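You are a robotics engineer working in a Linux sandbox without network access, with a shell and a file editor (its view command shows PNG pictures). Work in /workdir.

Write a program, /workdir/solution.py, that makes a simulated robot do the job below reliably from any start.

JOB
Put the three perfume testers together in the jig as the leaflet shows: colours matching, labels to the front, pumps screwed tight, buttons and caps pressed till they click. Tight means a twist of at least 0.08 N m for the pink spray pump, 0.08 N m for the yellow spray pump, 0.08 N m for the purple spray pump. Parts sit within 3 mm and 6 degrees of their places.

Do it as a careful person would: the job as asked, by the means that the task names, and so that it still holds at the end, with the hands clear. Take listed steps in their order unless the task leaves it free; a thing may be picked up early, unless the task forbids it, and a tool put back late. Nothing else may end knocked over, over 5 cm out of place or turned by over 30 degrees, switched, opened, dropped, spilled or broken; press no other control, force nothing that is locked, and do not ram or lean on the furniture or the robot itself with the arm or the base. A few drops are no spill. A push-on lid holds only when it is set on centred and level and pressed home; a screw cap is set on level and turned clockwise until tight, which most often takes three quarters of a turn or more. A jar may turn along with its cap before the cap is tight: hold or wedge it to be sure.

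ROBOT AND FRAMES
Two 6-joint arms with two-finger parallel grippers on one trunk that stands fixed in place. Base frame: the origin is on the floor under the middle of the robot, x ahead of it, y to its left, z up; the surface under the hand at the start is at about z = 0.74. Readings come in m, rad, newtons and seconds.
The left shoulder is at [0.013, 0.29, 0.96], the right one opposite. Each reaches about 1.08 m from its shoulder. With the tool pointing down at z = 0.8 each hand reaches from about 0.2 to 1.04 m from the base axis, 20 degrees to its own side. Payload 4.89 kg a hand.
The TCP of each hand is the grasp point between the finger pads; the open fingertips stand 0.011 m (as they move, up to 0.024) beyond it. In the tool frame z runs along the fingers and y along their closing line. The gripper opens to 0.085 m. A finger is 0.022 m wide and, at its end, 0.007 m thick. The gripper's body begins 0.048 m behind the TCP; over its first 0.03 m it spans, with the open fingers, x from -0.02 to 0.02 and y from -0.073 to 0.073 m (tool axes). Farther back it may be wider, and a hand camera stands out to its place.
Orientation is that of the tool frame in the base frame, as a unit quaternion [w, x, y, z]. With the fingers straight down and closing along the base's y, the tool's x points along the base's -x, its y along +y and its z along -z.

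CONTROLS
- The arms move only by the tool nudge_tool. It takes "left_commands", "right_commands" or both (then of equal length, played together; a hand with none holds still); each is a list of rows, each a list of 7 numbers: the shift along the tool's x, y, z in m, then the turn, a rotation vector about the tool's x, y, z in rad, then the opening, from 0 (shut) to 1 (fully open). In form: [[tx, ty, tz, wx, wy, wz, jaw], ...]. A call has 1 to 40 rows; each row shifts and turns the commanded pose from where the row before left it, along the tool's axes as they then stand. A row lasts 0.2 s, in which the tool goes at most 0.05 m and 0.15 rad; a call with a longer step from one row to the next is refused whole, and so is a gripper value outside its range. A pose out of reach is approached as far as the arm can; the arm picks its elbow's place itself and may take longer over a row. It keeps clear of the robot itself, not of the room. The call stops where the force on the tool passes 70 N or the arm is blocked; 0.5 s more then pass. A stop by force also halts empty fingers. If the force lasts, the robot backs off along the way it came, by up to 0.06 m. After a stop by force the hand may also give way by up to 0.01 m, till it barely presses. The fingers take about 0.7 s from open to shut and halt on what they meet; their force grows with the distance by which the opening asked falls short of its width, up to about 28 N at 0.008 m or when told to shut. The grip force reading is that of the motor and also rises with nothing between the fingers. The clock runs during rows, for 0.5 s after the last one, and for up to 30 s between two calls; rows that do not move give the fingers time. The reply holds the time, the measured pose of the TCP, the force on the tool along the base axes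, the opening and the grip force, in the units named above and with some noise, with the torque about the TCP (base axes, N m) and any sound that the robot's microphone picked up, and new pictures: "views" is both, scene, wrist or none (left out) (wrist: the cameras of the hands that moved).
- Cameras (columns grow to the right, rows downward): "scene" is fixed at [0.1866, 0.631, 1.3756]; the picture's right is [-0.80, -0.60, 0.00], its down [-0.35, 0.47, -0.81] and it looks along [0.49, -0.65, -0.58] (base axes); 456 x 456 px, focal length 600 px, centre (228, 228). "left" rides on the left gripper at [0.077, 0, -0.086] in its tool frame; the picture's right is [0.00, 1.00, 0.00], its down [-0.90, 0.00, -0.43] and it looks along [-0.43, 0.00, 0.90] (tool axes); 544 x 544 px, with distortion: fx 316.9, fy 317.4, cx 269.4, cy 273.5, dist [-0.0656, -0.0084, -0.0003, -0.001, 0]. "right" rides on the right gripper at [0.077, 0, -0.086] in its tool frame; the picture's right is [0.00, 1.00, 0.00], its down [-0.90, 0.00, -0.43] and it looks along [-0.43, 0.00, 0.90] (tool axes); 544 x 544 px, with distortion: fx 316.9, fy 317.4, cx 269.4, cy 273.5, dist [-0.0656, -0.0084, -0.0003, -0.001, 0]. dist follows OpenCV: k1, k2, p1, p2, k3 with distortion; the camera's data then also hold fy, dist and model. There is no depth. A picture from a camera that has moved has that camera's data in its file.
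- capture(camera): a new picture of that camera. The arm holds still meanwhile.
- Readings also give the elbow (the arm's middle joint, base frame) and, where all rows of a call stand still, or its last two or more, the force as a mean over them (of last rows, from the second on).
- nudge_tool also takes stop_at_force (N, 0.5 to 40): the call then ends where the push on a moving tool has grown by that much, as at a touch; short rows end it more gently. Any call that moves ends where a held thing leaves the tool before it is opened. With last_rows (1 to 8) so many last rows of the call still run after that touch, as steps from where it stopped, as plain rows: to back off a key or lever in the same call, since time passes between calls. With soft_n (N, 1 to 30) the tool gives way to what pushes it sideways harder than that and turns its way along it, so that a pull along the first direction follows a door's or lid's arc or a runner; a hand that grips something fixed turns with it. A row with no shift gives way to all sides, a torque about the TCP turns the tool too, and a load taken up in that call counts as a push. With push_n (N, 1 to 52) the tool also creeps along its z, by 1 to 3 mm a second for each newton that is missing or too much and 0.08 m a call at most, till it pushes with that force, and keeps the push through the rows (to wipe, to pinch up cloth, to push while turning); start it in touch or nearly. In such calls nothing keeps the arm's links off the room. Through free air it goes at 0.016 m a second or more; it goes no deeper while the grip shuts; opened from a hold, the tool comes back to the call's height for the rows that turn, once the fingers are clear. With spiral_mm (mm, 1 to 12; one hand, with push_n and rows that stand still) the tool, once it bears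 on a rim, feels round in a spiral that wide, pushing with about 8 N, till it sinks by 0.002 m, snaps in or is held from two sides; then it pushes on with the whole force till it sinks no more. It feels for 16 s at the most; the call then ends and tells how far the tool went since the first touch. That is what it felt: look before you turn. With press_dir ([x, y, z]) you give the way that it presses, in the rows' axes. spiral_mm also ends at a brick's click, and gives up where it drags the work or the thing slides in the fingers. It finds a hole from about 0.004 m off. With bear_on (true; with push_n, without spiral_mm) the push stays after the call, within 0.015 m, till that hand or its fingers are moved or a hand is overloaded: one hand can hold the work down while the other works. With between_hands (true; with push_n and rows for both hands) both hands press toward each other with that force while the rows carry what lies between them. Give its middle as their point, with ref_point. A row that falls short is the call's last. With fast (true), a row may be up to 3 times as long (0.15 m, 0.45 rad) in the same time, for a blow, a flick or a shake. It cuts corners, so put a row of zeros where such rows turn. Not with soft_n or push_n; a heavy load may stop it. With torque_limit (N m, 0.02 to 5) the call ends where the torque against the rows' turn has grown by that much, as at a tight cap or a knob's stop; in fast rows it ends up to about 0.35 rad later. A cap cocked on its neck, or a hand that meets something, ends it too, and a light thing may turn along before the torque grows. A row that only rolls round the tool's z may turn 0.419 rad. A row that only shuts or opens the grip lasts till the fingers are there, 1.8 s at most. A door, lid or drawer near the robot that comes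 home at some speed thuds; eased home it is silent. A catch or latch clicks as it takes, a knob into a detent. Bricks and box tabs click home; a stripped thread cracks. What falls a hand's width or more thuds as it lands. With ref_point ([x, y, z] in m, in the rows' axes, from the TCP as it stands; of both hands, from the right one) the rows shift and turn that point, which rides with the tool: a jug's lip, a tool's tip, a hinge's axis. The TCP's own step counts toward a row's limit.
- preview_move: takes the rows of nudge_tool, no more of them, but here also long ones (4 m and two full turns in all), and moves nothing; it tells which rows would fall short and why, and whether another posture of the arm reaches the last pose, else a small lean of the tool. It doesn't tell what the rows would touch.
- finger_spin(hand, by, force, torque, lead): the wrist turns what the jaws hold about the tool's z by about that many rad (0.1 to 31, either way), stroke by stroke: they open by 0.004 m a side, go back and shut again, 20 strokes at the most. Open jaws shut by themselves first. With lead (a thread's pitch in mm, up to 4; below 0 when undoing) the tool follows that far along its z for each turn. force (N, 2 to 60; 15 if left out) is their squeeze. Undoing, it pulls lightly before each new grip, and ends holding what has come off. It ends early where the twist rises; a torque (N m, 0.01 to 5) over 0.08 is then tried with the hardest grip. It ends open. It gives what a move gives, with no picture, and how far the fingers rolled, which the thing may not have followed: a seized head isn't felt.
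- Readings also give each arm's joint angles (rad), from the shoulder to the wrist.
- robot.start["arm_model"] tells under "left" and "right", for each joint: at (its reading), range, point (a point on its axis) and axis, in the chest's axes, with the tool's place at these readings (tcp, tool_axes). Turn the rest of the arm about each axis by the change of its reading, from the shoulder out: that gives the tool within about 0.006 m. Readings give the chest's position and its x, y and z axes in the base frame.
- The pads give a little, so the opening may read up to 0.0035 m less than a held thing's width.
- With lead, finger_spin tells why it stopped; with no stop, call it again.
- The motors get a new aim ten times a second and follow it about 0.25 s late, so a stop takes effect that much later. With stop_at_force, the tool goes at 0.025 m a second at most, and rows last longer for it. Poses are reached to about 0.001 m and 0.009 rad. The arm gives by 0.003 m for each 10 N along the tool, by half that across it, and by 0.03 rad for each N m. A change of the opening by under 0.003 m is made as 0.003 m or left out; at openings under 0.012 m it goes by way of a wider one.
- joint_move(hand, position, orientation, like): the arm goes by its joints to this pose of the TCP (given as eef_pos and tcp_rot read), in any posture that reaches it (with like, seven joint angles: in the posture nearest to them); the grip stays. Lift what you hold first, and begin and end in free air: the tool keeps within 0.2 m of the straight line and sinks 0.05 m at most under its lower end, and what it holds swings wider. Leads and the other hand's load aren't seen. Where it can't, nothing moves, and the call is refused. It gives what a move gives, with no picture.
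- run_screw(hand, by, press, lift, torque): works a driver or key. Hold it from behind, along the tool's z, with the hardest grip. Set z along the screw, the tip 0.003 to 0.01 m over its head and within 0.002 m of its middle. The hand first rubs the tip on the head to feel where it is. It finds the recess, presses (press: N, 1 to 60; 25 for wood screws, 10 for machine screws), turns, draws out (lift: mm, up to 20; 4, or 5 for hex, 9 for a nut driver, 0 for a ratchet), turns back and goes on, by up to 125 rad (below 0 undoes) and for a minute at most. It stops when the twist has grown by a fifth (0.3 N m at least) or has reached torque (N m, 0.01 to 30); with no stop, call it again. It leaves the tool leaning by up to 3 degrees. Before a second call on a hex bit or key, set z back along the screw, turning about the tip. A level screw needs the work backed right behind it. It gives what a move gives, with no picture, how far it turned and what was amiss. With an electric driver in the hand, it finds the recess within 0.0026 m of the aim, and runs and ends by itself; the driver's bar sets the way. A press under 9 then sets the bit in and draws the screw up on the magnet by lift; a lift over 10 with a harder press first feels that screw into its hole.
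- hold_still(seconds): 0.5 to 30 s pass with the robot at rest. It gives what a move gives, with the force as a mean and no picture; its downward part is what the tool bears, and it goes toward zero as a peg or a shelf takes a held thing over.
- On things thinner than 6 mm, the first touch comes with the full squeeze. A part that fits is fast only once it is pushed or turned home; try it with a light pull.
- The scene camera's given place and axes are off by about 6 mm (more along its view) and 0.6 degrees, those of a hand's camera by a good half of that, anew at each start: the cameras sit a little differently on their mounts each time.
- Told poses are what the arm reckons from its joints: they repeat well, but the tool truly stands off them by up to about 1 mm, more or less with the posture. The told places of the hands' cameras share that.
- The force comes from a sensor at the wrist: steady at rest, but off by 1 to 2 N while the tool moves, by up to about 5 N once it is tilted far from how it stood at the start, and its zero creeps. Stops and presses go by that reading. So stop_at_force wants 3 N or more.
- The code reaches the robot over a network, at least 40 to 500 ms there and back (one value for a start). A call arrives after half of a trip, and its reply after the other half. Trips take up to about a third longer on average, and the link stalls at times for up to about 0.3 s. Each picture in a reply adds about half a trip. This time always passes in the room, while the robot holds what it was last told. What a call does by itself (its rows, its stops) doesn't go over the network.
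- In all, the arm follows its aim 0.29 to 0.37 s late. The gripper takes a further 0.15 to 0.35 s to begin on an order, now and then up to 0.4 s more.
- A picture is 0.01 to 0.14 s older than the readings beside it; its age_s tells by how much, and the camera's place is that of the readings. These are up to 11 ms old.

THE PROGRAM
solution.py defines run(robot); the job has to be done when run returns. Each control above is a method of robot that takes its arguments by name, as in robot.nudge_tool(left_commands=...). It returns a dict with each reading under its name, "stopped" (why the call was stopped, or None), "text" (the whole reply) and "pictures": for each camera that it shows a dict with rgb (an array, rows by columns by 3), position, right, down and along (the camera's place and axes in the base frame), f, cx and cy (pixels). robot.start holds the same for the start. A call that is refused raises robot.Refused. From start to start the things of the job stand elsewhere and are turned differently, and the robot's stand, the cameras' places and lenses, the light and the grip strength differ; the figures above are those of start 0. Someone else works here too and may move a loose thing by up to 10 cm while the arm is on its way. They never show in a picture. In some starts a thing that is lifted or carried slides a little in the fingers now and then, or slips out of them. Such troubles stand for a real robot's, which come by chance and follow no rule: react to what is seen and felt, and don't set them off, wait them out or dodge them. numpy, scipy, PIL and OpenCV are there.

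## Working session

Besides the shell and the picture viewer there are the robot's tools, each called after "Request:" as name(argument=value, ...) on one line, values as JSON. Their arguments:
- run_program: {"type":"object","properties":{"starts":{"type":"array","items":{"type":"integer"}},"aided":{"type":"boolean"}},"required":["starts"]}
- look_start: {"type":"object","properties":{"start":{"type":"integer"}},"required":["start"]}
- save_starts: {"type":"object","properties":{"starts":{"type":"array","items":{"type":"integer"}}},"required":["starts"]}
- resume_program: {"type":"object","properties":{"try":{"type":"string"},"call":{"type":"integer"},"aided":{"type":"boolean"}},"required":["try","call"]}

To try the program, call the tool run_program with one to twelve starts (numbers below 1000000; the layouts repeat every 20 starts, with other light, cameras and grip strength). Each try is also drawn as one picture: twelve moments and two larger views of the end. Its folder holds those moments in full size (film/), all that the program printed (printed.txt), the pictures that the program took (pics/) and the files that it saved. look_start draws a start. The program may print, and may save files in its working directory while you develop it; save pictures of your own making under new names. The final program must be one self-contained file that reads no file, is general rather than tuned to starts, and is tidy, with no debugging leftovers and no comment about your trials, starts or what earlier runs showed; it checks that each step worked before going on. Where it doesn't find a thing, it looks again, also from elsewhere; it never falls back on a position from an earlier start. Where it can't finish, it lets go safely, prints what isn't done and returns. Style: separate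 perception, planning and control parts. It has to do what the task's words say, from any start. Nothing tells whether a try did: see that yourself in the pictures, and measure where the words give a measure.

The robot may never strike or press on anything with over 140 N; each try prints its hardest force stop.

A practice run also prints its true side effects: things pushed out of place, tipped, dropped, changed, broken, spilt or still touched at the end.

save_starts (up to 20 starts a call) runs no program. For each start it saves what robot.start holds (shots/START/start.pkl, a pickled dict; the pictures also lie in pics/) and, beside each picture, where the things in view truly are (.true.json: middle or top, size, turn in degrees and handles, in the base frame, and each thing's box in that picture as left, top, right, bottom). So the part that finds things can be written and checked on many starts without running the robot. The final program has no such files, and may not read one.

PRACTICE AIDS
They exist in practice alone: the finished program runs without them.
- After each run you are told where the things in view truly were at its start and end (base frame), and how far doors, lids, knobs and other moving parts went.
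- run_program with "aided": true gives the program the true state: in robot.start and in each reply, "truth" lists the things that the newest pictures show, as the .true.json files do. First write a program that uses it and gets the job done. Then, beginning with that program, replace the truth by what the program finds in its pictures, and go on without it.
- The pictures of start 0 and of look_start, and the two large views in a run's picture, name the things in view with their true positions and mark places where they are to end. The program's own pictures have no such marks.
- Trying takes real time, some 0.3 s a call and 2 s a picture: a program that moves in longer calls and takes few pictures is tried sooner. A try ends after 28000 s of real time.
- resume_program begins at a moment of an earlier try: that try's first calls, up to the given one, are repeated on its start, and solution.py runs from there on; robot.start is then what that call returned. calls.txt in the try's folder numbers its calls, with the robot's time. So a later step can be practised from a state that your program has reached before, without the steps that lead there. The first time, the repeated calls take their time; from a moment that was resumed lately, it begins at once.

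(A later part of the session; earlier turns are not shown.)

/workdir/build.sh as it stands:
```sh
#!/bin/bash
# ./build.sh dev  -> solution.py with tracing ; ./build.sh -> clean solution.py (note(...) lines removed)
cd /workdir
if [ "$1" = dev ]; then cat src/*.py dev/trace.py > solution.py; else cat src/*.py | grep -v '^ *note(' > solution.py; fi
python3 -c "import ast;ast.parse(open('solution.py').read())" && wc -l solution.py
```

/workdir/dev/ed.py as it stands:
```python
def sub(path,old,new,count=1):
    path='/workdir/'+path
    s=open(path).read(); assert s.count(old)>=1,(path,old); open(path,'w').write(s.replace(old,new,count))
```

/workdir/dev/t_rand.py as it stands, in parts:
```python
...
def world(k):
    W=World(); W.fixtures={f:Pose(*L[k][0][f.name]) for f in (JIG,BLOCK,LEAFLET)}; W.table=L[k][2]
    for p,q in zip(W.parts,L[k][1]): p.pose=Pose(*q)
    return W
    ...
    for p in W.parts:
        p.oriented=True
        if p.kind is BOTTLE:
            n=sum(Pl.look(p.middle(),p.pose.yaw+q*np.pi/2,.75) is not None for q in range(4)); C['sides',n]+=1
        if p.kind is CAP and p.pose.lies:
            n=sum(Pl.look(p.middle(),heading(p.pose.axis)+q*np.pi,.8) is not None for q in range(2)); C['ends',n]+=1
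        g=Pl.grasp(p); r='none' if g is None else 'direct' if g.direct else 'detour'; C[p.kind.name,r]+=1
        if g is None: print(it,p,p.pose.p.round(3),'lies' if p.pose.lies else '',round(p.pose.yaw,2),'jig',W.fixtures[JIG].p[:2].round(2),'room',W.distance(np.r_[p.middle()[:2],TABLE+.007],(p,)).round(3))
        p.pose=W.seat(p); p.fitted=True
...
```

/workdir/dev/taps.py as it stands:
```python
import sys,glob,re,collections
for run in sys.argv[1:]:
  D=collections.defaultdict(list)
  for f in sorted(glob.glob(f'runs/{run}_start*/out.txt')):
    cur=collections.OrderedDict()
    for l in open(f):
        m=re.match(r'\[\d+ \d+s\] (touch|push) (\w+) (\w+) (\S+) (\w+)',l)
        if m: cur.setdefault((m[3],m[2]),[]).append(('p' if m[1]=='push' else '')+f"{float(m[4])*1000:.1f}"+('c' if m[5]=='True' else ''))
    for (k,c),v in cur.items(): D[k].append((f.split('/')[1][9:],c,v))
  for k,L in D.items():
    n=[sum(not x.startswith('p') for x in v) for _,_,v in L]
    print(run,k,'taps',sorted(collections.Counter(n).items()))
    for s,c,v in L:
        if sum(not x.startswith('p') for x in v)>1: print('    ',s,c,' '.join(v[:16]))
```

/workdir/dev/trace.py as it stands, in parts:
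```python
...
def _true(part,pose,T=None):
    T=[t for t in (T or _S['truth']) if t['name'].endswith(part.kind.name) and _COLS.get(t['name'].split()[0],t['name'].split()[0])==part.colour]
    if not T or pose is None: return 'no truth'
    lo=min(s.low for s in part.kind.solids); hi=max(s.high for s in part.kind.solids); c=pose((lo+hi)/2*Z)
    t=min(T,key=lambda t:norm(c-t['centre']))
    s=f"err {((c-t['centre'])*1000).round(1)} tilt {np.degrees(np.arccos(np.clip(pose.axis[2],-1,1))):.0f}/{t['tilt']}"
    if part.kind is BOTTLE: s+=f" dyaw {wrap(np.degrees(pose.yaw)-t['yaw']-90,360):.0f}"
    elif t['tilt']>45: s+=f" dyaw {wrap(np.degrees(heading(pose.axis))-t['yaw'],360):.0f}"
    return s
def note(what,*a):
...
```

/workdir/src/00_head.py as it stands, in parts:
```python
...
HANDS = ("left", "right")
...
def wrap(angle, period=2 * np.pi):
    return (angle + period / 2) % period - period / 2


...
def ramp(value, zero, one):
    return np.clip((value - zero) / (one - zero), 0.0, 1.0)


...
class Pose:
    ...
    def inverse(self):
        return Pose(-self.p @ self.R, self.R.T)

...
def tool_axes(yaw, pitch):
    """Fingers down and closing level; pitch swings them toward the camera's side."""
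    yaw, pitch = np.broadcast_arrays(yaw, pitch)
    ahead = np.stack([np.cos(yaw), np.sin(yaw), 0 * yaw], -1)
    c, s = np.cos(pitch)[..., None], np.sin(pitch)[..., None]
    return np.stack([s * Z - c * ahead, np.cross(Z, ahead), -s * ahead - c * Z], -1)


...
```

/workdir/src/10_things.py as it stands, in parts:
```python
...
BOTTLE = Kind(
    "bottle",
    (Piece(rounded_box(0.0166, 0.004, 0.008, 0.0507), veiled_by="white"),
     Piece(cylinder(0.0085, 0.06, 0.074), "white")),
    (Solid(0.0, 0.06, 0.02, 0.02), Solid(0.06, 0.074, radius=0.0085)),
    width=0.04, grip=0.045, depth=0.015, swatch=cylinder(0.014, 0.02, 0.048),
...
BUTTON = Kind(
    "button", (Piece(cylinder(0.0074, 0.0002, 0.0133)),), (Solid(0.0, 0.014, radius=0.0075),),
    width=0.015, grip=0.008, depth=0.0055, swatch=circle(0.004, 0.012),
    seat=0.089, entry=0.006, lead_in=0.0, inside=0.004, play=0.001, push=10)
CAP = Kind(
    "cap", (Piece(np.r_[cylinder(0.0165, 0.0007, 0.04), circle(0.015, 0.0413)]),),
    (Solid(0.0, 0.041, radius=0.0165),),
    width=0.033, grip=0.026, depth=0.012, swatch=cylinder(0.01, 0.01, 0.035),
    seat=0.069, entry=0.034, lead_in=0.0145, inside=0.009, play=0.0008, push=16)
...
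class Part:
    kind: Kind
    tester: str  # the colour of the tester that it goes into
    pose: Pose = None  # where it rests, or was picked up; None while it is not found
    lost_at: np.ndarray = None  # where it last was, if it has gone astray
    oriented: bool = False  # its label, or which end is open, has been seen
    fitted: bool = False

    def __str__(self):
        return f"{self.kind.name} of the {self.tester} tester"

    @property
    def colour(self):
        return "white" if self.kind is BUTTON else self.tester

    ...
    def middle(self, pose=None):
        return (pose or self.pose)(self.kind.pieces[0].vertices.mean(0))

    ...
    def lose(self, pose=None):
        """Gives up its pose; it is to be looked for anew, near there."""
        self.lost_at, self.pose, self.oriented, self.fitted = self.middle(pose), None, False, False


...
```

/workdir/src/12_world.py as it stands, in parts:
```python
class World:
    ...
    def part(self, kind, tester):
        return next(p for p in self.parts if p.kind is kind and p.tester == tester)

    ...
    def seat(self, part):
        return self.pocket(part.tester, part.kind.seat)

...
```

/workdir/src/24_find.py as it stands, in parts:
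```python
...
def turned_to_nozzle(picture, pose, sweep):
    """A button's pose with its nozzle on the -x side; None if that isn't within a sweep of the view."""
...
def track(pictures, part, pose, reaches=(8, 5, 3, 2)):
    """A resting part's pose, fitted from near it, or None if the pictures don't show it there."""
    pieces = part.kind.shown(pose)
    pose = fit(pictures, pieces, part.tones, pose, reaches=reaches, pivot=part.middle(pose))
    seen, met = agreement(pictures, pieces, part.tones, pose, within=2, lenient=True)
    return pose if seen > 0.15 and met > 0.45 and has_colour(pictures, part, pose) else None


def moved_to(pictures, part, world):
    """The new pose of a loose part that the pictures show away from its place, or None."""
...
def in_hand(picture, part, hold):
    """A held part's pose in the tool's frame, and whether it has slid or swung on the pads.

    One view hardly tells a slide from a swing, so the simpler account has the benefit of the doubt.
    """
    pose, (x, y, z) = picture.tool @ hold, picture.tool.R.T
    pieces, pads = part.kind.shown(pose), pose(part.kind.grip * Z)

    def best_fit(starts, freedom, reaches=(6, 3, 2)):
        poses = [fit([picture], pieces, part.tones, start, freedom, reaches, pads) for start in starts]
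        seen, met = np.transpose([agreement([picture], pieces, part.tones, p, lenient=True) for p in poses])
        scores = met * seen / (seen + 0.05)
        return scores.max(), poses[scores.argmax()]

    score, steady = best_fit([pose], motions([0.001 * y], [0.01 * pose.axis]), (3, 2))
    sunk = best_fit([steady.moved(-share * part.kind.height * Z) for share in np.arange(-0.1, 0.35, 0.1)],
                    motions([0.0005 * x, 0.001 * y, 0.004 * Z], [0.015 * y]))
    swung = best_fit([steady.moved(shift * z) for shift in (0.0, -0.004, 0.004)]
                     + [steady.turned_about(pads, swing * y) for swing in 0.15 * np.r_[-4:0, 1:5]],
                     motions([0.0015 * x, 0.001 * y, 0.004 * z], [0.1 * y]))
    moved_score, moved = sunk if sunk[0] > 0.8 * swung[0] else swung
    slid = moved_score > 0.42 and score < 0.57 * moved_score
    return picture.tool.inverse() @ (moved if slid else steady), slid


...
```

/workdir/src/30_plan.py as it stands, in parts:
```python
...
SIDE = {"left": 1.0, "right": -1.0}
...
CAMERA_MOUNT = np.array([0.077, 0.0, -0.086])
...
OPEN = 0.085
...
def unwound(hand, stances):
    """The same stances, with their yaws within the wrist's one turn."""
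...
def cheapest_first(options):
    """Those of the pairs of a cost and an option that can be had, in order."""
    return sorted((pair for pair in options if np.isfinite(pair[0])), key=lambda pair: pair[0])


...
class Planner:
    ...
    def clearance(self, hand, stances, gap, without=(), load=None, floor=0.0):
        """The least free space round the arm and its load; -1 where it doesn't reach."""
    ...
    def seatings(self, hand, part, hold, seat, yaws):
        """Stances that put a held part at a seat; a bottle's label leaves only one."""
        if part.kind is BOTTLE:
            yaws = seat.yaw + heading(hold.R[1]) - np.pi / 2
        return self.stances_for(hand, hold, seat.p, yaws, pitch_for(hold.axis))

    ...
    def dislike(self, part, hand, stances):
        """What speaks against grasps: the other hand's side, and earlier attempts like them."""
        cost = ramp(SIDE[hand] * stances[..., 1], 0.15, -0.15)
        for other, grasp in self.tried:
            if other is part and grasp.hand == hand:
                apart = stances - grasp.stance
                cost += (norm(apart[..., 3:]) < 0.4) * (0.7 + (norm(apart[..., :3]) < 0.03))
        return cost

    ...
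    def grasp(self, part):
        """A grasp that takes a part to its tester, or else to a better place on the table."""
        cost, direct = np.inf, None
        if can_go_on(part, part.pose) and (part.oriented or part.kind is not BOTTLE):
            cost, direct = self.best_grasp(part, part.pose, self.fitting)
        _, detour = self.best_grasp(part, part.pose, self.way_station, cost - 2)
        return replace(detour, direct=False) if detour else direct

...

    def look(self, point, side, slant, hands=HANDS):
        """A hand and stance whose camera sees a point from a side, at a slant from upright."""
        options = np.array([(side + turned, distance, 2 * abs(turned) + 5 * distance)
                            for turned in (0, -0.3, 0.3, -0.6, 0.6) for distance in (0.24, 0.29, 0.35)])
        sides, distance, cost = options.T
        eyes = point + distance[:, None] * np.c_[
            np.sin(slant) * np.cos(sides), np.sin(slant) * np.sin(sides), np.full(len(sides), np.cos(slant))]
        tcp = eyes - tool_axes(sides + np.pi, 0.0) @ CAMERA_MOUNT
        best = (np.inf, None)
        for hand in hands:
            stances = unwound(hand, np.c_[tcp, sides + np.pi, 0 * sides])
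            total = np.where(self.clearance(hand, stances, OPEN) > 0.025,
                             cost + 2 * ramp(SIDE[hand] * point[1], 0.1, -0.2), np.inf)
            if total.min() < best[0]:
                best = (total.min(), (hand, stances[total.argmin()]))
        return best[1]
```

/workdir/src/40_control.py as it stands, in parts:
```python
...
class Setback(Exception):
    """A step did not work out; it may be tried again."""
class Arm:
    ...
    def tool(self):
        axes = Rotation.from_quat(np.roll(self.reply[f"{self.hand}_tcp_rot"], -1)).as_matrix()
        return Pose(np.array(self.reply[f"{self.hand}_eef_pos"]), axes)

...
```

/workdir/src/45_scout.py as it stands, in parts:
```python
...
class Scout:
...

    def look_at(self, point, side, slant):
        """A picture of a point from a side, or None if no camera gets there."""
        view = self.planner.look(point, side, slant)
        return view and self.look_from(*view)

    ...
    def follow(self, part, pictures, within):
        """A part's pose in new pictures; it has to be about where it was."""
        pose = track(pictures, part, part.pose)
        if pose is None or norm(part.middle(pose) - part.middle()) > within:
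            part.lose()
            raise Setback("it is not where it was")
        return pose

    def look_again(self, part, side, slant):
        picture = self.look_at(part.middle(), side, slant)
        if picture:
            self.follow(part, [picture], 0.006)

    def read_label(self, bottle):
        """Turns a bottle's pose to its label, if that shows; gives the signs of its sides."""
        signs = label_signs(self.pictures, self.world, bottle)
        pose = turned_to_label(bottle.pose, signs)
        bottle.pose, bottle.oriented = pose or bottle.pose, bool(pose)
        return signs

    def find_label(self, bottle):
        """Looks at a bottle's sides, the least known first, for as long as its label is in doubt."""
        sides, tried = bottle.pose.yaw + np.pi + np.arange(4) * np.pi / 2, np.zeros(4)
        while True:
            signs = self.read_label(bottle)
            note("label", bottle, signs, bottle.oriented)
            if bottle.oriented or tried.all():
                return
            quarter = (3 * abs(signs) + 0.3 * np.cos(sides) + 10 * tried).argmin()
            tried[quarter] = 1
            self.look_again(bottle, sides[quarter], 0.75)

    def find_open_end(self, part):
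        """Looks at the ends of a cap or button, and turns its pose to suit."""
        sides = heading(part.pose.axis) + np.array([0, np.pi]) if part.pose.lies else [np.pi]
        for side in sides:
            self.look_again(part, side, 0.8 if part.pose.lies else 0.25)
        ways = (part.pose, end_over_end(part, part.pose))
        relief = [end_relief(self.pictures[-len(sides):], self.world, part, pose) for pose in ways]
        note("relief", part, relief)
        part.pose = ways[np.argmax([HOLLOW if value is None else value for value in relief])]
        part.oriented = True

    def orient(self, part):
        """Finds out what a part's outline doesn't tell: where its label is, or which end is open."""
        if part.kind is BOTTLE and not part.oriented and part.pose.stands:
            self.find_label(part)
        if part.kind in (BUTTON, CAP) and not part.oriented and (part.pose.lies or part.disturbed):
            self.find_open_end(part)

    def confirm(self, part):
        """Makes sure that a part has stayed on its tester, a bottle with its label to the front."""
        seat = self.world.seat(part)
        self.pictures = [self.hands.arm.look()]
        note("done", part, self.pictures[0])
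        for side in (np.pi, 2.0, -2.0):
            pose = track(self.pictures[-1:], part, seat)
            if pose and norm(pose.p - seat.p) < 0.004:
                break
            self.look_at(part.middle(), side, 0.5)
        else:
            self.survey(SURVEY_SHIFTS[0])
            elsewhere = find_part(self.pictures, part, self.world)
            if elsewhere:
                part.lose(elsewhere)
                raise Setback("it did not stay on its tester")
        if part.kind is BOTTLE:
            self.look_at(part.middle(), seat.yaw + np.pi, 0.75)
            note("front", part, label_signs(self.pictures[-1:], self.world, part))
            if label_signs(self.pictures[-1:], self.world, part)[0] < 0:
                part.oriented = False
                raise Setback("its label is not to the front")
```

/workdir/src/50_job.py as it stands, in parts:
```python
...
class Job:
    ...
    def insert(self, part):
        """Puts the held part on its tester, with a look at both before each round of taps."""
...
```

```bash
cd /workdir && cat > /tmp/e6.py <<'EOF'
import sys; sys.path.insert(0,'dev')
from ed import sub
t='src/10_things.py'
sub(t,'''    oriented: bool = False  # its label, or which end is open, has been seen
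''','''    oriented: bool = False  # it has been seen which end is open
    faced: bool = False  # it has been seen which side has the label or nozzle
''')
sub(t,'''        self.lost_at, self.pose, self.oriented, self.fitted = self.middle(pose), None, False, False
''','''        self.lost_at, self.pose = self.middle(pose), None
        self.oriented = self.faced = self.fitted = False
''')
f='src/24_find.py'
sub(f,'''    return picture.tool.inverse() @ (moved if slid else steady), slid
''','''    pose = moved if slid else steady
    if part.kind is BUTTON and part.faced:
        pose = turned_to_nozzle(picture, pose, 0.7) or pose
    return picture.tool.inverse() @ pose, slid
''')
p='src/30_plan.py'
sub(p,'''        """Stances that put a held part at a seat; a bottle's label leaves only one."""
        if part.kind is BOTTLE:
''','''        """Stances that put a held part at a seat; a label or nozzle leaves only one."""
        if part.faced:
''')
sub(p,'''(part.oriented or part.kind is not BOTTLE)''','''(part.faced or part.kind is not BOTTLE)''')
sub(p,'''        """What speaks against grasps: the other hand's side, and earlier attempts like them."""
        cost = ramp(SIDE[hand] * stances[..., 1], 0.15, -0.15)
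''','''        """What speaks against grasps: the other hand's side, a nozzle out of view, earlier attempts."""
        cost = ramp(SIDE[hand] * stances[..., 1], 0.15, -0.15)
        if part.kind is BUTTON and part.faced:
            cost += 1.5 * ramp(abs(wrap(stances[..., 3] - part.pose.yaw)), 0.1, 0.7)
''')
s=open(p).read()
a=s.index('    def look(self'); 
s=s[:a]+'''    def look(self, point, side, slant, part=None):
        """A hand and stance whose camera sees a point, of a part, from a side and at a slant."""
        options = np.array([(side + turned, distance, 2 * abs(turned) + 5 * distance)
                            for turned in (0, -0.3, 0.3, -0.6, 0.6) for distance in (0.24, 0.29, 0.35)])
        sides, distance, cost = options.T
        eyes = point - distance[:, None] * tool_axes(sides, slant)[..., 2]
        cost += 3 * ramp(self.world.distance(np.linspace(point, eyes, 40), (part,)).min(0), 0.008, 0.0)
        tcp = eyes - tool_axes(sides + np.pi, 0.0) @ CAMERA_MOUNT
        views = []
        for hand in HANDS:
            stances = unwound(hand, np.c_[tcp, sides + np.pi, 0 * sides])
            total = np.where(self.clearance(hand, stances, OPEN) > 0.025,
                             cost + 2 * ramp(SIDE[hand] * point[1], 0.1, -0.2), np.inf)
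            views.append((total.min(), (hand, stances[total.argmin()])))
        return next((view for _, view in cheapest_first(views)), None)


'''
open(p,'w').write(s)
c='src/45_scout.py'
sub(c,'''    def look_at(self, point, side, slant):
        """A picture of a point from a side, or None if no camera gets there."""
        view = self.planner.look(point, side, slant)
''','''    def look_at(self, point, side, slant, part=None):
        """A picture of a point from a side, or None if no camera gets there."""
        view = self.planner.look(point, side, slant, part)
''')
sub(c,'''        picture = self.look_at(part.middle(), side, slant)
        if picture:
            self.follow(part, [picture], 0.006)
''','''        """A picture of a loose part from a side, or None; it mustn't show the part elsewhere."""
        picture = self.look_at(part.middle(), side, slant, part)
        if picture and moved_to([picture], part, self.world):
            part.lose()
            raise Setback("it is not where it was")
        return picture
''')
sub(c,'''bottle.pose, bottle.oriented = pose or''','''bottle.pose, bottle.faced = pose or''')
sub(c,'''signs, bottle.oriented)
            if bottle.oriented or''','''signs, bottle.faced)
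            if bottle.faced or''')
sub(c,'''    def find_open_end(''','''    def find_nozzle(self, button):
        """Looks round a button until its nozzle shows, and turns its pose to suit."""
        for side in (np.pi, np.pi / 2, -np.pi / 2, 0.0):
            picture = self.look_again(button, side, 0.75)
            seen = picture and track([picture], button, button.pose)
            pose = seen and turned_to_nozzle(picture, seen, 1.15)
            note("nozzle", button, side, pose)
            if pose:
                button.pose, button.faced = pose, True
                return

    def find_open_end(''')
sub(c,'''        """Finds out what a part's outline doesn't tell: where its label is, or which end is open."""
        if part.kind is BOTTLE and not part.oriented and part.pose.stands:
            self.find_label(part)
        if part.kind in (BUTTON, CAP) and not part.oriented and (part.pose.lies or part.disturbed):
            self.find_open_end(part)
''','''        """Finds out what a part's outline doesn't tell: which end is open, which side is its front."""
        if part.kind in (BUTTON, CAP) and not part.oriented and (part.pose.lies or part.disturbed):
            self.find_open_end(part)
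        if part.kind is BOTTLE and not part.faced and part.pose.stands:
            self.find_label(part)
        if part.kind is BUTTON and not part.faced and part.pose.stands:
            self.find_nozzle(part)
''')
sub(c,'''self.look_at(part.middle(), side, 0.5)''','''self.look_at(part.middle(), side, 0.5, part)''')
sub(c,'''self.look_at(part.middle(), seat.yaw + np.pi, 0.75)''','''self.look_at(part.middle(), seat.yaw + np.pi, 0.75, part)''')
sub(c,'''                part.oriented = False
''','''                part.faced = False
''')
sub('dev/trace.py',"if part.kind is BOTTLE: s+=","if part.kind in(BOTTLE,BUTTON): s+=")
sub('dev/t_rand.py',"        p.oriented=True\n","        p.oriented=True; p.faced=p.kind in(BOTTLE,BUTTON)\n")
sub('dev/t_rand.py',"q*np.pi/2,.75)","q*np.pi/2,.75,p)")
sub('dev/t_rand.py',"q*np.pi,.8)","q*np.pi,.8,p)")
sub('dev/t_rand.py',"        if g is None:","        if g and p.kind is BUTTON: C['nozzle off',int(abs(wrap(g.stance[3]-p.pose.yaw))>.5),'pitch',int(abs(g.stance[4])>.1)]+=1\n        if g is None:")
EOF
python3 /tmp/e6.py; grep -n 'oriented' src/*.py; timeout 500 python3 -u dev/t_rand.py 2 100
```

```text
src/10_things.py:138:    oriented: bool = False  # it has been seen which end is open
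src/10_things.py:166:        self.oriented = self.faced = self.fitted = False
src/45_scout.py:186:        part.oriented = True
src/45_scout.py:190:        if part.kind in (BUTTON, CAP) and not part.oriented and (part.pose.lies or part.disturbed):
bottle [-0.1828 -0.1029] [0.2715 0.4785] [0.0448 0.0469 0.048  0.0484 0.0497]
button [-0.1441 -0.3251] [ 0.0966 -0.0774] [0.0249 0.0279 0.0279 0.0287 0.0305]
cap [-0.1417  0.0513] [0.1347 0.4326] [0.0353 0.0412 0.0421 0.0436 0.044 ]
[(('bottle', 'detour'), 1), (('bottle', 'direct'), 299), (('button', 'direct'), 300), (('cap', 'detour'), 27), (('cap', 'direct'), 273), (('ends', 1), 2), (('ends', 2), 172), (('nozzle off', 0, 'pitch', 0), 273), (('nozzle off', 0, 'pitch', 1), 2), (('nozzle off', 1, 'pitch', 0), 24), (('nozzle off', 1, 'pitch', 1), 1), (('pump', 'direct'), 300), (('sides', 2), 12), (('sides', 3), 34), (('sides', 4), 254)] 248
```

```bash
cd /workdir && sed -e "s/g=Pl.grasp(p); r=.*/g=0/" -e "s/C\['sides',n\]+=1/C['sides',n]+=1; n<3 and int(sys.argv[2])<200 and print(p.pose.p.round(2),W.fixtures[JIG].p.round(2),W.fixtures[LEAFLET].p.round(2),round(np.degrees(p.pose.yaw))%90)/" dev/t_rand.py > /tmp/t_r.py && python3 /tmp/t_r.py 2 100 | tail -14; python3 /tmp/t_r.py 1 300 | tail -1
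```

```text
cap [-0.1417  0.0513] [0.1347 0.4326] [0.0353 0.0412 0.0421 0.0436 0.044 ]
[0.98 0.32 0.74] [ 0.75 -0.05  0.74] [ 1.05 -0.09  0.74] 19
[1.03 0.21 0.74] [ 0.75 -0.05  0.74] [ 1.05 -0.09  0.74] 31
[1.02 0.35 0.74] [ 0.75 -0.    0.74] [1.08 0.09 0.74] 58
[0.98 0.48 0.74] [ 0.7  -0.    0.74] [1.04 0.05 0.74] 60
[1.   0.44 0.74] [ 0.75 -0.    0.74] [1.08 0.09 0.74] 37
[0.99 0.24 0.74] [ 0.7  -0.05  0.74] [ 0.99 -0.03  0.74] 63
[0.95 0.23 0.74] [ 0.7  -0.05  0.74] [ 0.99 -0.03  0.74] 21
[0.99 0.45 0.74] [ 0.7  -0.05  0.74] [ 0.99 -0.03  0.74] 73
[0.97 0.45 0.74] [0.7  0.05 0.74] [1.03 0.07 0.74] 35
[1.01 0.41 0.74] [ 0.75 -0.    0.74] [1.08 0.09 0.74] 7
[0.98 0.45 0.74] [0.7  0.05 0.74] [1.03 0.07 0.74] 32
[0.92 0.34 0.74] [ 0.65 -0.1   0.74] [ 0.96 -0.01  0.74] 22
[(('ends', 1), 2), (('ends', 2), 172), (('sides', 2), 12), (('sides', 3), 34), (('sides', 4), 254)] 5
[(('ends', 1), 20), (('ends', 2), 509), (('sides', 2), 5), (('sides', 3), 93), (('sides', 4), 802)] 15
```

```bash
cd /workdir && ./build.sh dev
```

```text
1871 solution.py
```

Request:
run_program(starts=[61,62,67,74,75,76,77,79,86,90], aided=true)

```text
start 61: the program ran to its end; ended at 781 s after 452 calls; force stops 0; side effects: none; picture: runs/019_start61/film.png
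truly, at the start (base frame, m): rose tester bottle middle [0.772, 0.192, 0.777], turned -173.0 degrees; mimosa tester bottle middle [0.688, 0.429, 0.777], turned 136.0 degrees; violet tester bottle middle [0.747, 0.359, 0.777], turned -13.0 degrees; pink spray pump middle [0.787, -0.31, 0.79], turned -80.0 degrees; spray button middle [0.576, -0.152, 0.747], turned -160.0 degrees; pink tester cap middle [0.637, 0.232, 0.76], turned -87.0 degrees; yellow spray pump middle [0.797, -0.367, 0.79], turned -80.0 degrees; spray button middle [0.59, -0.328, 0.747], turned -99.0 degrees; yellow tester cap middle [0.7, 0.271, 0.756], turned -111.0 degrees; purple spray pump middle [0.776, -0.253, 0.79], turned -80.0 degrees; spray button middle [0.663, -0.288, 0.747], turned -156.0 degrees; purple tester cap middle [0.812, 0.012, 0.756], turned 2.0 degrees; pump block middle [0.787, -0.31, 0.771], turned -80.0 degrees
truly, at the end (base frame, m): rose tester bottle middle [0.7, 0.021, 0.785], turned -90.0 degrees; mimosa tester bottle middle [0.7, -0.05, 0.785], turned -90.0 degrees; violet tester bottle middle [0.7, -0.12, 0.785], turned -90.0 degrees; pink spray pump middle [0.7, 0.021, 0.797], turned -29.0 degrees; pink tester cap middle [0.7, 0.021, 0.83], turned -102.0 degrees; yellow tester cap middle [0.7, -0.05, 0.829], turned -175.0 degrees; purple tester cap middle [0.7, -0.12, 0.829], turned -166.0 degrees
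All three testers are together.

start 62: the program ran to its end; ended at 743 s after 420 calls; force stops 0; side effects: none; picture: runs/019_start62/film.png
truly, at the start (base frame, m): rose tester bottle middle [0.921, 0.252, 0.777], turned -60.0 degrees; mimosa tester bottle middle [0.755, 0.185, 0.777], turned 18.0 degrees; violet tester bottle middle [0.731, 0.015, 0.777], turned 111.0 degrees; pink spray pump middle [0.795, -0.274, 0.79], turned -85.0 degrees; spray button middle [0.611, -0.161, 0.747], turned 176.0 degrees; pink tester cap middle [0.563, 0.288, 0.76], turned -78.0 degrees; yellow spray pump middle [0.8, -0.332, 0.79], turned -85.0 degrees; spray button middle [0.731, -0.158, 0.747], turned 20.0 degrees; yellow tester cap middle [0.718, 0.367, 0.76], turned -73.0 degrees; purple spray pump middle [0.79, -0.217, 0.79], turned -85.0 degrees; spray button middle [0.724, -0.284, 0.747], turned -77.0 degrees; purple tester cap middle [0.671, 0.164, 0.76], turned -82.0 degrees; pump block middle [0.795, -0.274, 0.771], turned -85.0 degrees
truly, at the end (base frame, m): rose tester bottle middle [0.65, 0.07, 0.785], turned -89.0 degrees; mimosa tester bottle middle [0.65, 0.0, 0.785], turned -89.0 degrees; violet tester bottle middle [0.65, -0.07, 0.785], turned -89.0 degrees; pink tester cap middle [0.65, 0.07, 0.83], turned -93.0 degrees; yellow tester cap middle [0.65, 0.0, 0.83], turned -103.0 degrees; purple tester cap middle [0.65, -0.07, 0.83], turned -127.0 degrees
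button of the pink tester: it is not where it was
All three testers are together.

start 67: the program ran to its end; ended at 774 s after 433 calls; force stops 0; side effects: none; picture: runs/019_start67/film.png
truly, at the start (base frame, m): rose tester bottle middle [0.489, 0.232, 0.777], turned 101.0 degrees; mimosa tester bottle middle [0.723, 0.165, 0.777], turned 83.0 degrees; violet tester bottle middle [0.735, -0.051, 0.777], turned 11.0 degrees; pink spray pump middle [0.679, -0.194, 0.79], turned -90.0 degrees; spray button middle [0.466, -0.065, 0.747], turned -129.0 degrees; pink tester cap middle [0.591, 0.343, 0.756], turned 43.0 degrees; yellow spray pump middle [0.679, -0.252, 0.79], turned -90.0 degrees; spray button middle [0.578, -0.149, 0.747], turned 51.0 degrees; yellow tester cap middle [0.595, 0.467, 0.756], turned 140.0 degrees; purple spray pump middle [0.679, -0.136, 0.79], turned -90.0 degrees; spray button middle [0.616, -0.254, 0.747], turned -95.0 degrees; purple tester cap middle [0.625, 0.215, 0.76], turned -115.0 degrees; pump block middle [0.679, -0.194, 0.771], turned -90.0 degrees; leaflet middle [0.913, 0.08, 0.873], turned -96.0 degrees
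truly, at the end (base frame, m): rose tester bottle middle [0.6, 0.12, 0.785], turned -89.0 degrees; mimosa tester bottle middle [0.6, 0.05, 0.785], turned -89.0 degrees; violet tester bottle middle [0.6, -0.02, 0.785], turned -90.0 degrees; pink tester cap middle [0.6, 0.12, 0.83], turned 170.0 degrees; yellow tester cap middle [0.6, 0.05, 0.83], turned -180.0 degrees; purple tester cap middle [0.6, -0.02, 0.83], turned -165.0 degrees
button of the pink tester: it is not where it was
All three testers are together.

start 74: the program ran to its end; ended at 804 s after 455 calls; force stops 0; side effects: none; picture: runs/019_start74/film.png
truly, at the start (base frame, m): rose tester bottle middle [0.481, 0.162, 0.777], turned 32.0 degrees; mimosa tester bottle middle [0.619, 0.499, 0.777], turned 66.0 degrees; violet tester bottle middle [0.848, 0.391, 0.777], turned 144.0 degrees; pink spray pump middle [0.699, -0.152, 0.79], turned -90.0 degrees; spray button middle [0.516, -0.165, 0.747], turned 91.0 degrees; pink tester cap middle [0.658, 0.216, 0.756], turned -88.0 degrees; yellow spray pump middle [0.699, -0.21, 0.79], turned -90.0 degrees; spray button middle [0.503, -0.123, 0.747], turned -59.0 degrees; yellow tester cap middle [0.555, 0.407, 0.756], turned 74.0 degrees; purple spray pump middle [0.699, -0.094, 0.79], turned -90.0 degrees; spray button middle [0.503, -0.225, 0.747], turned -101.0 degrees; purple tester cap middle [0.53, 0.271, 0.76], turned -123.0 degrees; pump block middle [0.699, -0.152, 0.771], turned -90.0 degrees; leaflet middle [0.889, -0.065, 0.873], turned -92.0 degrees
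truly, at the end (base frame, m): rose tester bottle middle [0.6, 0.12, 0.785], turned -90.0 degrees; mimosa tester bottle middle [0.6, 0.05, 0.785], turned -89.0 degrees; violet tester bottle middle [0.6, -0.02, 0.785], turned -89.0 degrees; pink tester cap middle [0.6, 0.12, 0.83], turned 164.0 degrees; yellow tester cap middle [0.6, 0.05, 0.83], turned 179.0 degrees; purple tester cap middle [0.6, -0.02, 0.83], turned -152.0 degrees
bottle of the purple tester: it is not where it was
All three testers are together.

start 75: the program ran to its end; ended at 787 s after 442 calls; force stops 0; side effects: none; picture: runs/019_start75/film.png
truly, at the start (base frame, m): rose tester bottle middle [0.679, 0.246, 0.777], turned -118.0 degrees; mimosa tester bottle middle [0.498, 0.139, 0.777], turned 56.0 degrees; violet tester bottle middle [0.472, 0.397, 0.777], turned -32.0 degrees; pink spray pump middle [0.703, -0.042, 0.79], turned -97.0 degrees; spray button middle [0.527, -0.146, 0.747], turned -52.0 degrees; pink tester cap middle [0.474, 0.273, 0.76], turned -71.0 degrees; yellow spray pump middle [0.695, -0.099, 0.79], turned -97.0 degrees; spray button middle [0.577, -0.141, 0.747], turned -78.0 degrees; yellow tester cap middle [0.587, 0.506, 0.756], turned 26.0 degrees; purple spray pump middle [0.711, 0.016, 0.79], turned -97.0 degrees; spray button middle [0.595, -0.096, 0.747], turned 42.0 degrees; purple tester cap middle [0.685, 0.324, 0.76], turned -86.0 degrees; pump block middle [0.703, -0.042, 0.771], turned -97.0 degrees; leaflet middle [0.905, -0.003, 0.873], turned -92.0 degrees
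truly, at the end (base frame, m): rose tester bottle middle [0.6, 0.17, 0.785], turned -90.0 degrees; mimosa tester bottle middle [0.6, 0.1, 0.785], turned -90.0 degrees; violet tester bottle middle [0.6, 0.03, 0.785], turned -89.0 degrees; pink tester cap middle [0.6, 0.17, 0.83], turned -86.0 degrees; yellow tester cap middle [0.6, 0.1, 0.83], turned 168.0 degrees; purple tester cap middle [0.6, 0.03, 0.83], turned -116.0 degrees
All three testers are together.

start 76: the program ran to its end; ended at 965 s after 506 calls; force stops 0; side effects: none; picture: runs/019_start76/film.png
truly, at the start (base frame, m): rose tester bottle middle [0.827, 0.307, 0.777], turned 65.0 degrees; mimosa tester bottle middle [0.791, 0.129, 0.777], turned -95.0 degrees; violet tester bottle middle [0.707, 0.384, 0.777], turned -159.0 degrees; pink spray pump middle [0.747, -0.167, 0.79], turned -85.0 degrees; spray button middle [0.698, -0.034, 0.747], turned -8.0 degrees; pink tester cap middle [0.619, 0.353, 0.76], turned -88.0 degrees; yellow spray pump middle [0.752, -0.225, 0.79], turned -85.0 degrees; spray button middle [0.747, -0.016, 0.747], turned -84.0 degrees; yellow tester cap middle [0.516, 0.474, 0.756], turned 9.0 degrees; purple spray pump middle [0.742, -0.109, 0.79], turned -85.0 degrees; spray button middle [0.621, -0.221, 0.747], turned -68.0 degrees; purple tester cap middle [0.727, 0.293, 0.756], turned -34.0 degrees; pump block middle [0.747, -0.167, 0.771], turned -85.0 degrees; leaflet middle [0.957, 0.035, 0.873], turned -91.0 degrees
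truly, at the end (base frame, m): rose tester bottle middle [0.65, 0.17, 0.785], turned -89.0 degrees; mimosa tester bottle middle [0.65, 0.1, 0.785], turned -89.0 degrees; violet tester bottle middle [0.65, 0.03, 0.785], turned -90.0 degrees; pink tester cap middle [0.65, 0.17, 0.83], turned -103.0 degrees; yellow tester cap middle [0.65, 0.1, 0.83], turned -168.0 degrees; purple tester cap middle [0.65, 0.03, 0.83], turned 180.0 degrees
bottle of the purple tester: it is not where it was
button of the purple tester: it is not where it was
All three testers are together.

start 77: the program ran to its end; ended at 771 s after 475 calls; force stops 0; side effects: none; picture: runs/019_start77/film.png
truly, at the start (base frame, m): rose tester bottle middle [0.487, 0.212, 0.777], turned 148.0 degrees; mimosa tester bottle middle [0.742, 0.371, 0.777], turned -62.0 degrees; violet tester bottle middle [0.729, 0.115, 0.777], turned -104.0 degrees; pink spray pump middle [0.7, -0.133, 0.79], turned -120.0 degrees; spray button middle [0.455, -0.089, 0.747], turned -110.0 degrees; pink tester cap middle [0.661, 0.267, 0.76], turned -60.0 degrees; yellow spray pump middle [0.671, -0.183, 0.79], turned -120.0 degrees; spray button middle [0.568, -0.126, 0.747], turned 101.0 degrees; yellow tester cap middle [0.665, 0.381, 0.756], turned 64.0 degrees; purple spray pump middle [0.729, -0.083, 0.79], turned -120.0 degrees; spray button middle [0.502, -0.221, 0.747], turned -116.0 degrees; purple tester cap middle [0.604, 0.286, 0.76], turned -99.0 degrees; pump block middle [0.7, -0.133, 0.771], turned -120.0 degrees; leaflet middle [0.929, 0.075, 0.873], turned -84.0 degrees
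truly, at the end (base frame, m): rose tester bottle middle [0.6, 0.121, 0.785], turned -90.0 degrees; mimosa tester bottle middle [0.6, 0.05, 0.785], turned -89.0 degrees; violet tester bottle middle [0.6, -0.019, 0.785], turned -90.0 degrees; pink tester cap middle [0.6, 0.121, 0.83], turned -76.0 degrees; yellow tester cap middle [0.6, 0.05, 0.83], turned 23.0 degrees; purple tester cap middle [0.6, -0.019, 0.829], turned -129.0 degrees
bottle of the yellow tester: it is not where it was
cap of the yellow tester: stopped in row 6 (left hand): the held thing left the tool; the commanded pose is now the measured one
  it slipped from the fingers
All three testers are together.

start 79: the program ran to its end; ended at 762 s after 449 calls; force stops 0; side effects: none; picture: runs/019_start79/film.png
truly, at the start (base frame, m): rose tester bottle middle [0.417, 0.319, 0.777], turned 111.0 degrees; mimosa tester bottle middle [0.691, -0.103, 0.777], turned 173.0 degrees; violet tester bottle middle [0.78, 0.362, 0.777], turned -72.0 degrees; pink spray pump middle [0.71, -0.259, 0.79], turned -78.0 degrees; spray button middle [0.524, -0.094, 0.747], turned 84.0 degrees; pink tester cap middle [0.673, 0.292, 0.76], turned -119.0 degrees; yellow spray pump middle [0.722, -0.316, 0.79], turned -78.0 degrees; spray button middle [0.56, -0.145, 0.747], turned -109.0 degrees; yellow tester cap middle [0.487, 0.333, 0.756], turned -47.0 degrees; purple spray pump middle [0.698, -0.202, 0.79], turned -78.0 degrees; spray button middle [0.496, -0.249, 0.747], turned -45.0 degrees; purple tester cap middle [0.484, 0.19, 0.76], turned -95.0 degrees; pump block middle [0.71, -0.259, 0.771], turned -78.0 degrees; leaflet middle [0.883, 0.088, 0.873], turned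 -102.0 degrees
truly, at the end (base frame, m): rose tester bottle middle [0.6, 0.07, 0.785], turned -89.0 degrees; mimosa tester bottle middle [0.6, 0.0, 0.785], turned -89.0 degrees; violet tester bottle middle [0.6, -0.07, 0.785], turned -89.0 degrees; pink tester cap middle [0.6, 0.07, 0.83], turned -134.0 degrees; yellow tester cap middle [0.6, 0.0, 0.83], turned 170.0 degrees; purple tester cap middle [0.6, -0.07, 0.83], turned -110.0 degrees; pump block middle [0.71, -0.259, 0.771], turned -78.0 degrees
All three testers are together.

start 86: the program ran to its end; ended at 785 s after 390 calls; force stops 0; side effects: none; picture: runs/019_start86/film.png
truly, at the start (base frame, m): rose tester bottle middle [0.852, 0.204, 0.777], turned -162.0 degrees; mimosa tester bottle middle [0.727, 0.154, 0.777], turned -104.0 degrees; violet tester bottle middle [0.727, -0.104, 0.777], turned -35.0 degrees; pink spray pump middle [0.673, -0.334, 0.79], turned -108.0 degrees; spray button middle [0.541, -0.223, 0.747], turned -125.0 degrees; pink tester cap middle [0.478, 0.082, 0.76], turned -105.0 degrees; yellow spray pump middle [0.656, -0.389, 0.79], turned -108.0 degrees; spray button middle [0.507, -0.374, 0.747], turned -89.0 degrees; yellow tester cap middle [0.496, 0.326, 0.756], turned 93.0 degrees; purple spray pump middle [0.691, -0.279, 0.79], turned -108.0 degrees; spray button middle [0.567, -0.345, 0.747], turned -15.0 degrees; purple tester cap middle [0.605, 0.062, 0.756], turned -16.0 degrees; pump block middle [0.673, -0.334, 0.771], turned -108.0 degrees
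truly, at the end (base frame, m): rose tester bottle middle [0.6, -0.03, 0.785], turned -90.0 degrees; mimosa tester bottle middle [0.6, -0.099, 0.785], turned -90.0 degrees; violet tester bottle middle [0.6, -0.17, 0.785], turned -89.0 degrees; pink tester cap middle [0.6, -0.03, 0.83], turned -106.0 degrees; yellow tester cap middle [0.6, -0.099, 0.83], turned 180.0 degrees; purple tester cap middle [0.6, -0.17, 0.83], turned -165.0 degrees; pump block middle [0.673, -0.334, 0.771], turned -108.0 degrees
All three testers are together.

start 90: the program ran to its end; ended at 776 s after 402 calls; force stops 0; side effects: none; picture: runs/019_start90/film.png
truly, at the start (base frame, m): rose tester bottle middle [0.84, 0.311, 0.777], turned 98.0 degrees; mimosa tester bottle middle [0.586, 0.199, 0.777], turned 121.0 degrees; violet tester bottle middle [0.979, 0.309, 0.777], turned -80.0 degrees; pink spray pump middle [0.858, -0.295, 0.79], turned -99.0 degrees; spray button middle [0.7, -0.196, 0.747], turned -87.0 degrees; pink tester cap middle [0.781, 0.243, 0.756], turned -54.0 degrees; yellow spray pump middle [0.85, -0.352, 0.79], turned -99.0 degrees; spray button middle [0.786, -0.279, 0.747], turned -78.0 degrees; yellow tester cap middle [0.883, 0.245, 0.756], turned -99.0 degrees; purple spray pump middle [0.867, -0.238, 0.79], turned -99.0 degrees; spray button middle [0.693, -0.307, 0.747], turned 142.0 degrees; purple tester cap middle [0.674, 0.073, 0.756], turned -147.0 degrees
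truly, at the end (base frame, m): rose tester bottle middle [0.75, 0.02, 0.785], turned -89.0 degrees; mimosa tester bottle middle [0.75, -0.049, 0.785], turned -89.0 degrees; violet tester bottle middle [0.75, -0.12, 0.785], turned -89.0 degrees; pink tester cap middle [0.75, 0.02, 0.83], turned 165.0 degrees; yellow tester cap middle [0.75, -0.049, 0.83], turned 180.0 degrees; purple tester cap middle [0.75, -0.12, 0.83], turned 172.0 degrees
All three testers are together.
```

```bash
cd /workdir; for f in runs/019_*/out.txt; do echo -n "${f:9:7}: "; grep -E 'nozzle|(last|done) \w+ button' $f | awk '{if($3=="nozzle") printf "%s", ($NF=="None"?".":" n" $NF); else printf " %s%s", substr($3,1,1), $NF; if($3=="done") printf " |"}'; echo; done; python3 dev/taps.py 019 | cut -c1-150; grep -h '   !' runs/019_*/out.txt | sed 's/\[[0-9]* [0-9]*s\]//; s/[0-9.-]\+/#/g' | cut -c1-150 | sort | uniq -c | sort -rn | head; grep -h cpu runs/019_*/out.txt | tr '\n' ' '
```

```text
start61: . n-0 l13 d-1 | n1 l8 d3 |. n0 l7 d-1 |
start62: .. n1.. n7 l6 d-5 | n2 l-5 d0 |. n0 l-1 d0 |
start67: ... n-1.. n2 l-8 d-1 | n-4 l1 d-1 | n-1 l9 d-0 |
start74:  n-0 l1 d1 | n1 l3 d4 |... n0 l11 d2 |
start75: .. n5 l-13 d1 | n-0 l-17 d-1 | n3 l-23 d0 |
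start76:  n-1 l-17 d2 | n2 l1 d-0 |........ l-90 d39 |
start77:  n0 l5 d-1 |.... l161 d154 | n-1 l-5 d-2 |
start79: ... n-0 l4 d1 | n5 l3 d-1 | n-1 l5 d0 |
start86:  n2 l-1 d0 |.. n0 l-2 d0 | n-2 l-2 d-2 |
start90:  n1 l3 d1 |. n-3 l-8 d3 | n1 l-2 d1 |
019 bottle taps [(1, 29), (2, 1)]
     79 pink 14.7 14.1 p0.7
019 pump taps [(1, 30)]
019 button taps [(1, 28), (3, 1), (6, 1)]
     75 pink 5.6 6.5 1.0c
     77 purple 5.2 5.4 6.2 4.6 5.3 0.2c
019 cap taps [(1, 26), (2, 1), (3, 3)]
     61 yellow 16.9 16.4 1.8 p-0.0c
     67 pink 16.1 1.0 p-0.3c
     74 pink 14.8 15.9 1.5 p0.3c
     79 yellow 14.5 15.4 1.4 p0.0c
     30     ! finger_spin ['stopped: the twist at the wrist rose to the torque asked for']
      1     ! nudge_tool stopped in row # (left hand): the held thing left the tool; the commanded pose is now the measured one
[452 781s] cpu 16 [420 743s] cpu 11 [433 774s] cpu 12 [455 804s] cpu 12 [442 787s] cpu 13 [506 965s] cpu 15 [475 771s] cpu 13 [449 762s] cpu 13 [390 785s] cpu 12 [402 776s] cpu 13 
```

```bash
cd /workdir; ls; wc -l src/*; cat build.sh; ls runs | tail -15
```

```text
build.sh
dev
mont.py
pics
runs
shots
solution.py
src
src_old_011
src_old_012b
src_old_014
src_old_016
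start0
v
  132 src/00_head.py
  191 src/10_things.py
   49 src/12_world.py
  107 src/20_picture.py
  132 src/22_fit.py
  246 src/24_find.py
  327 src/30_plan.py
  195 src/40_control.py
  220 src/45_scout.py
  210 src/50_job.py
 1809 total
#!/bin/bash
# ./build.sh dev  -> solution.py with tracing ; ./build.sh -> clean solution.py (note(...) lines removed)
cd /workdir
if [ "$1" = dev ]; then cat src/*.py dev/trace.py > solution.py; else cat src/*.py | grep -v '^ *note(' > solution.py; fi
python3 -c "import ast;ast.parse(open('solution.py').read())" && wc -l solution.py
018_start59
018_start63
018_start65
018_start66
018_start70
019_start61
019_start62
019_start67
019_start74
019_start75
019_start76
019_start77
019_start79
019_start86
019_start90
```

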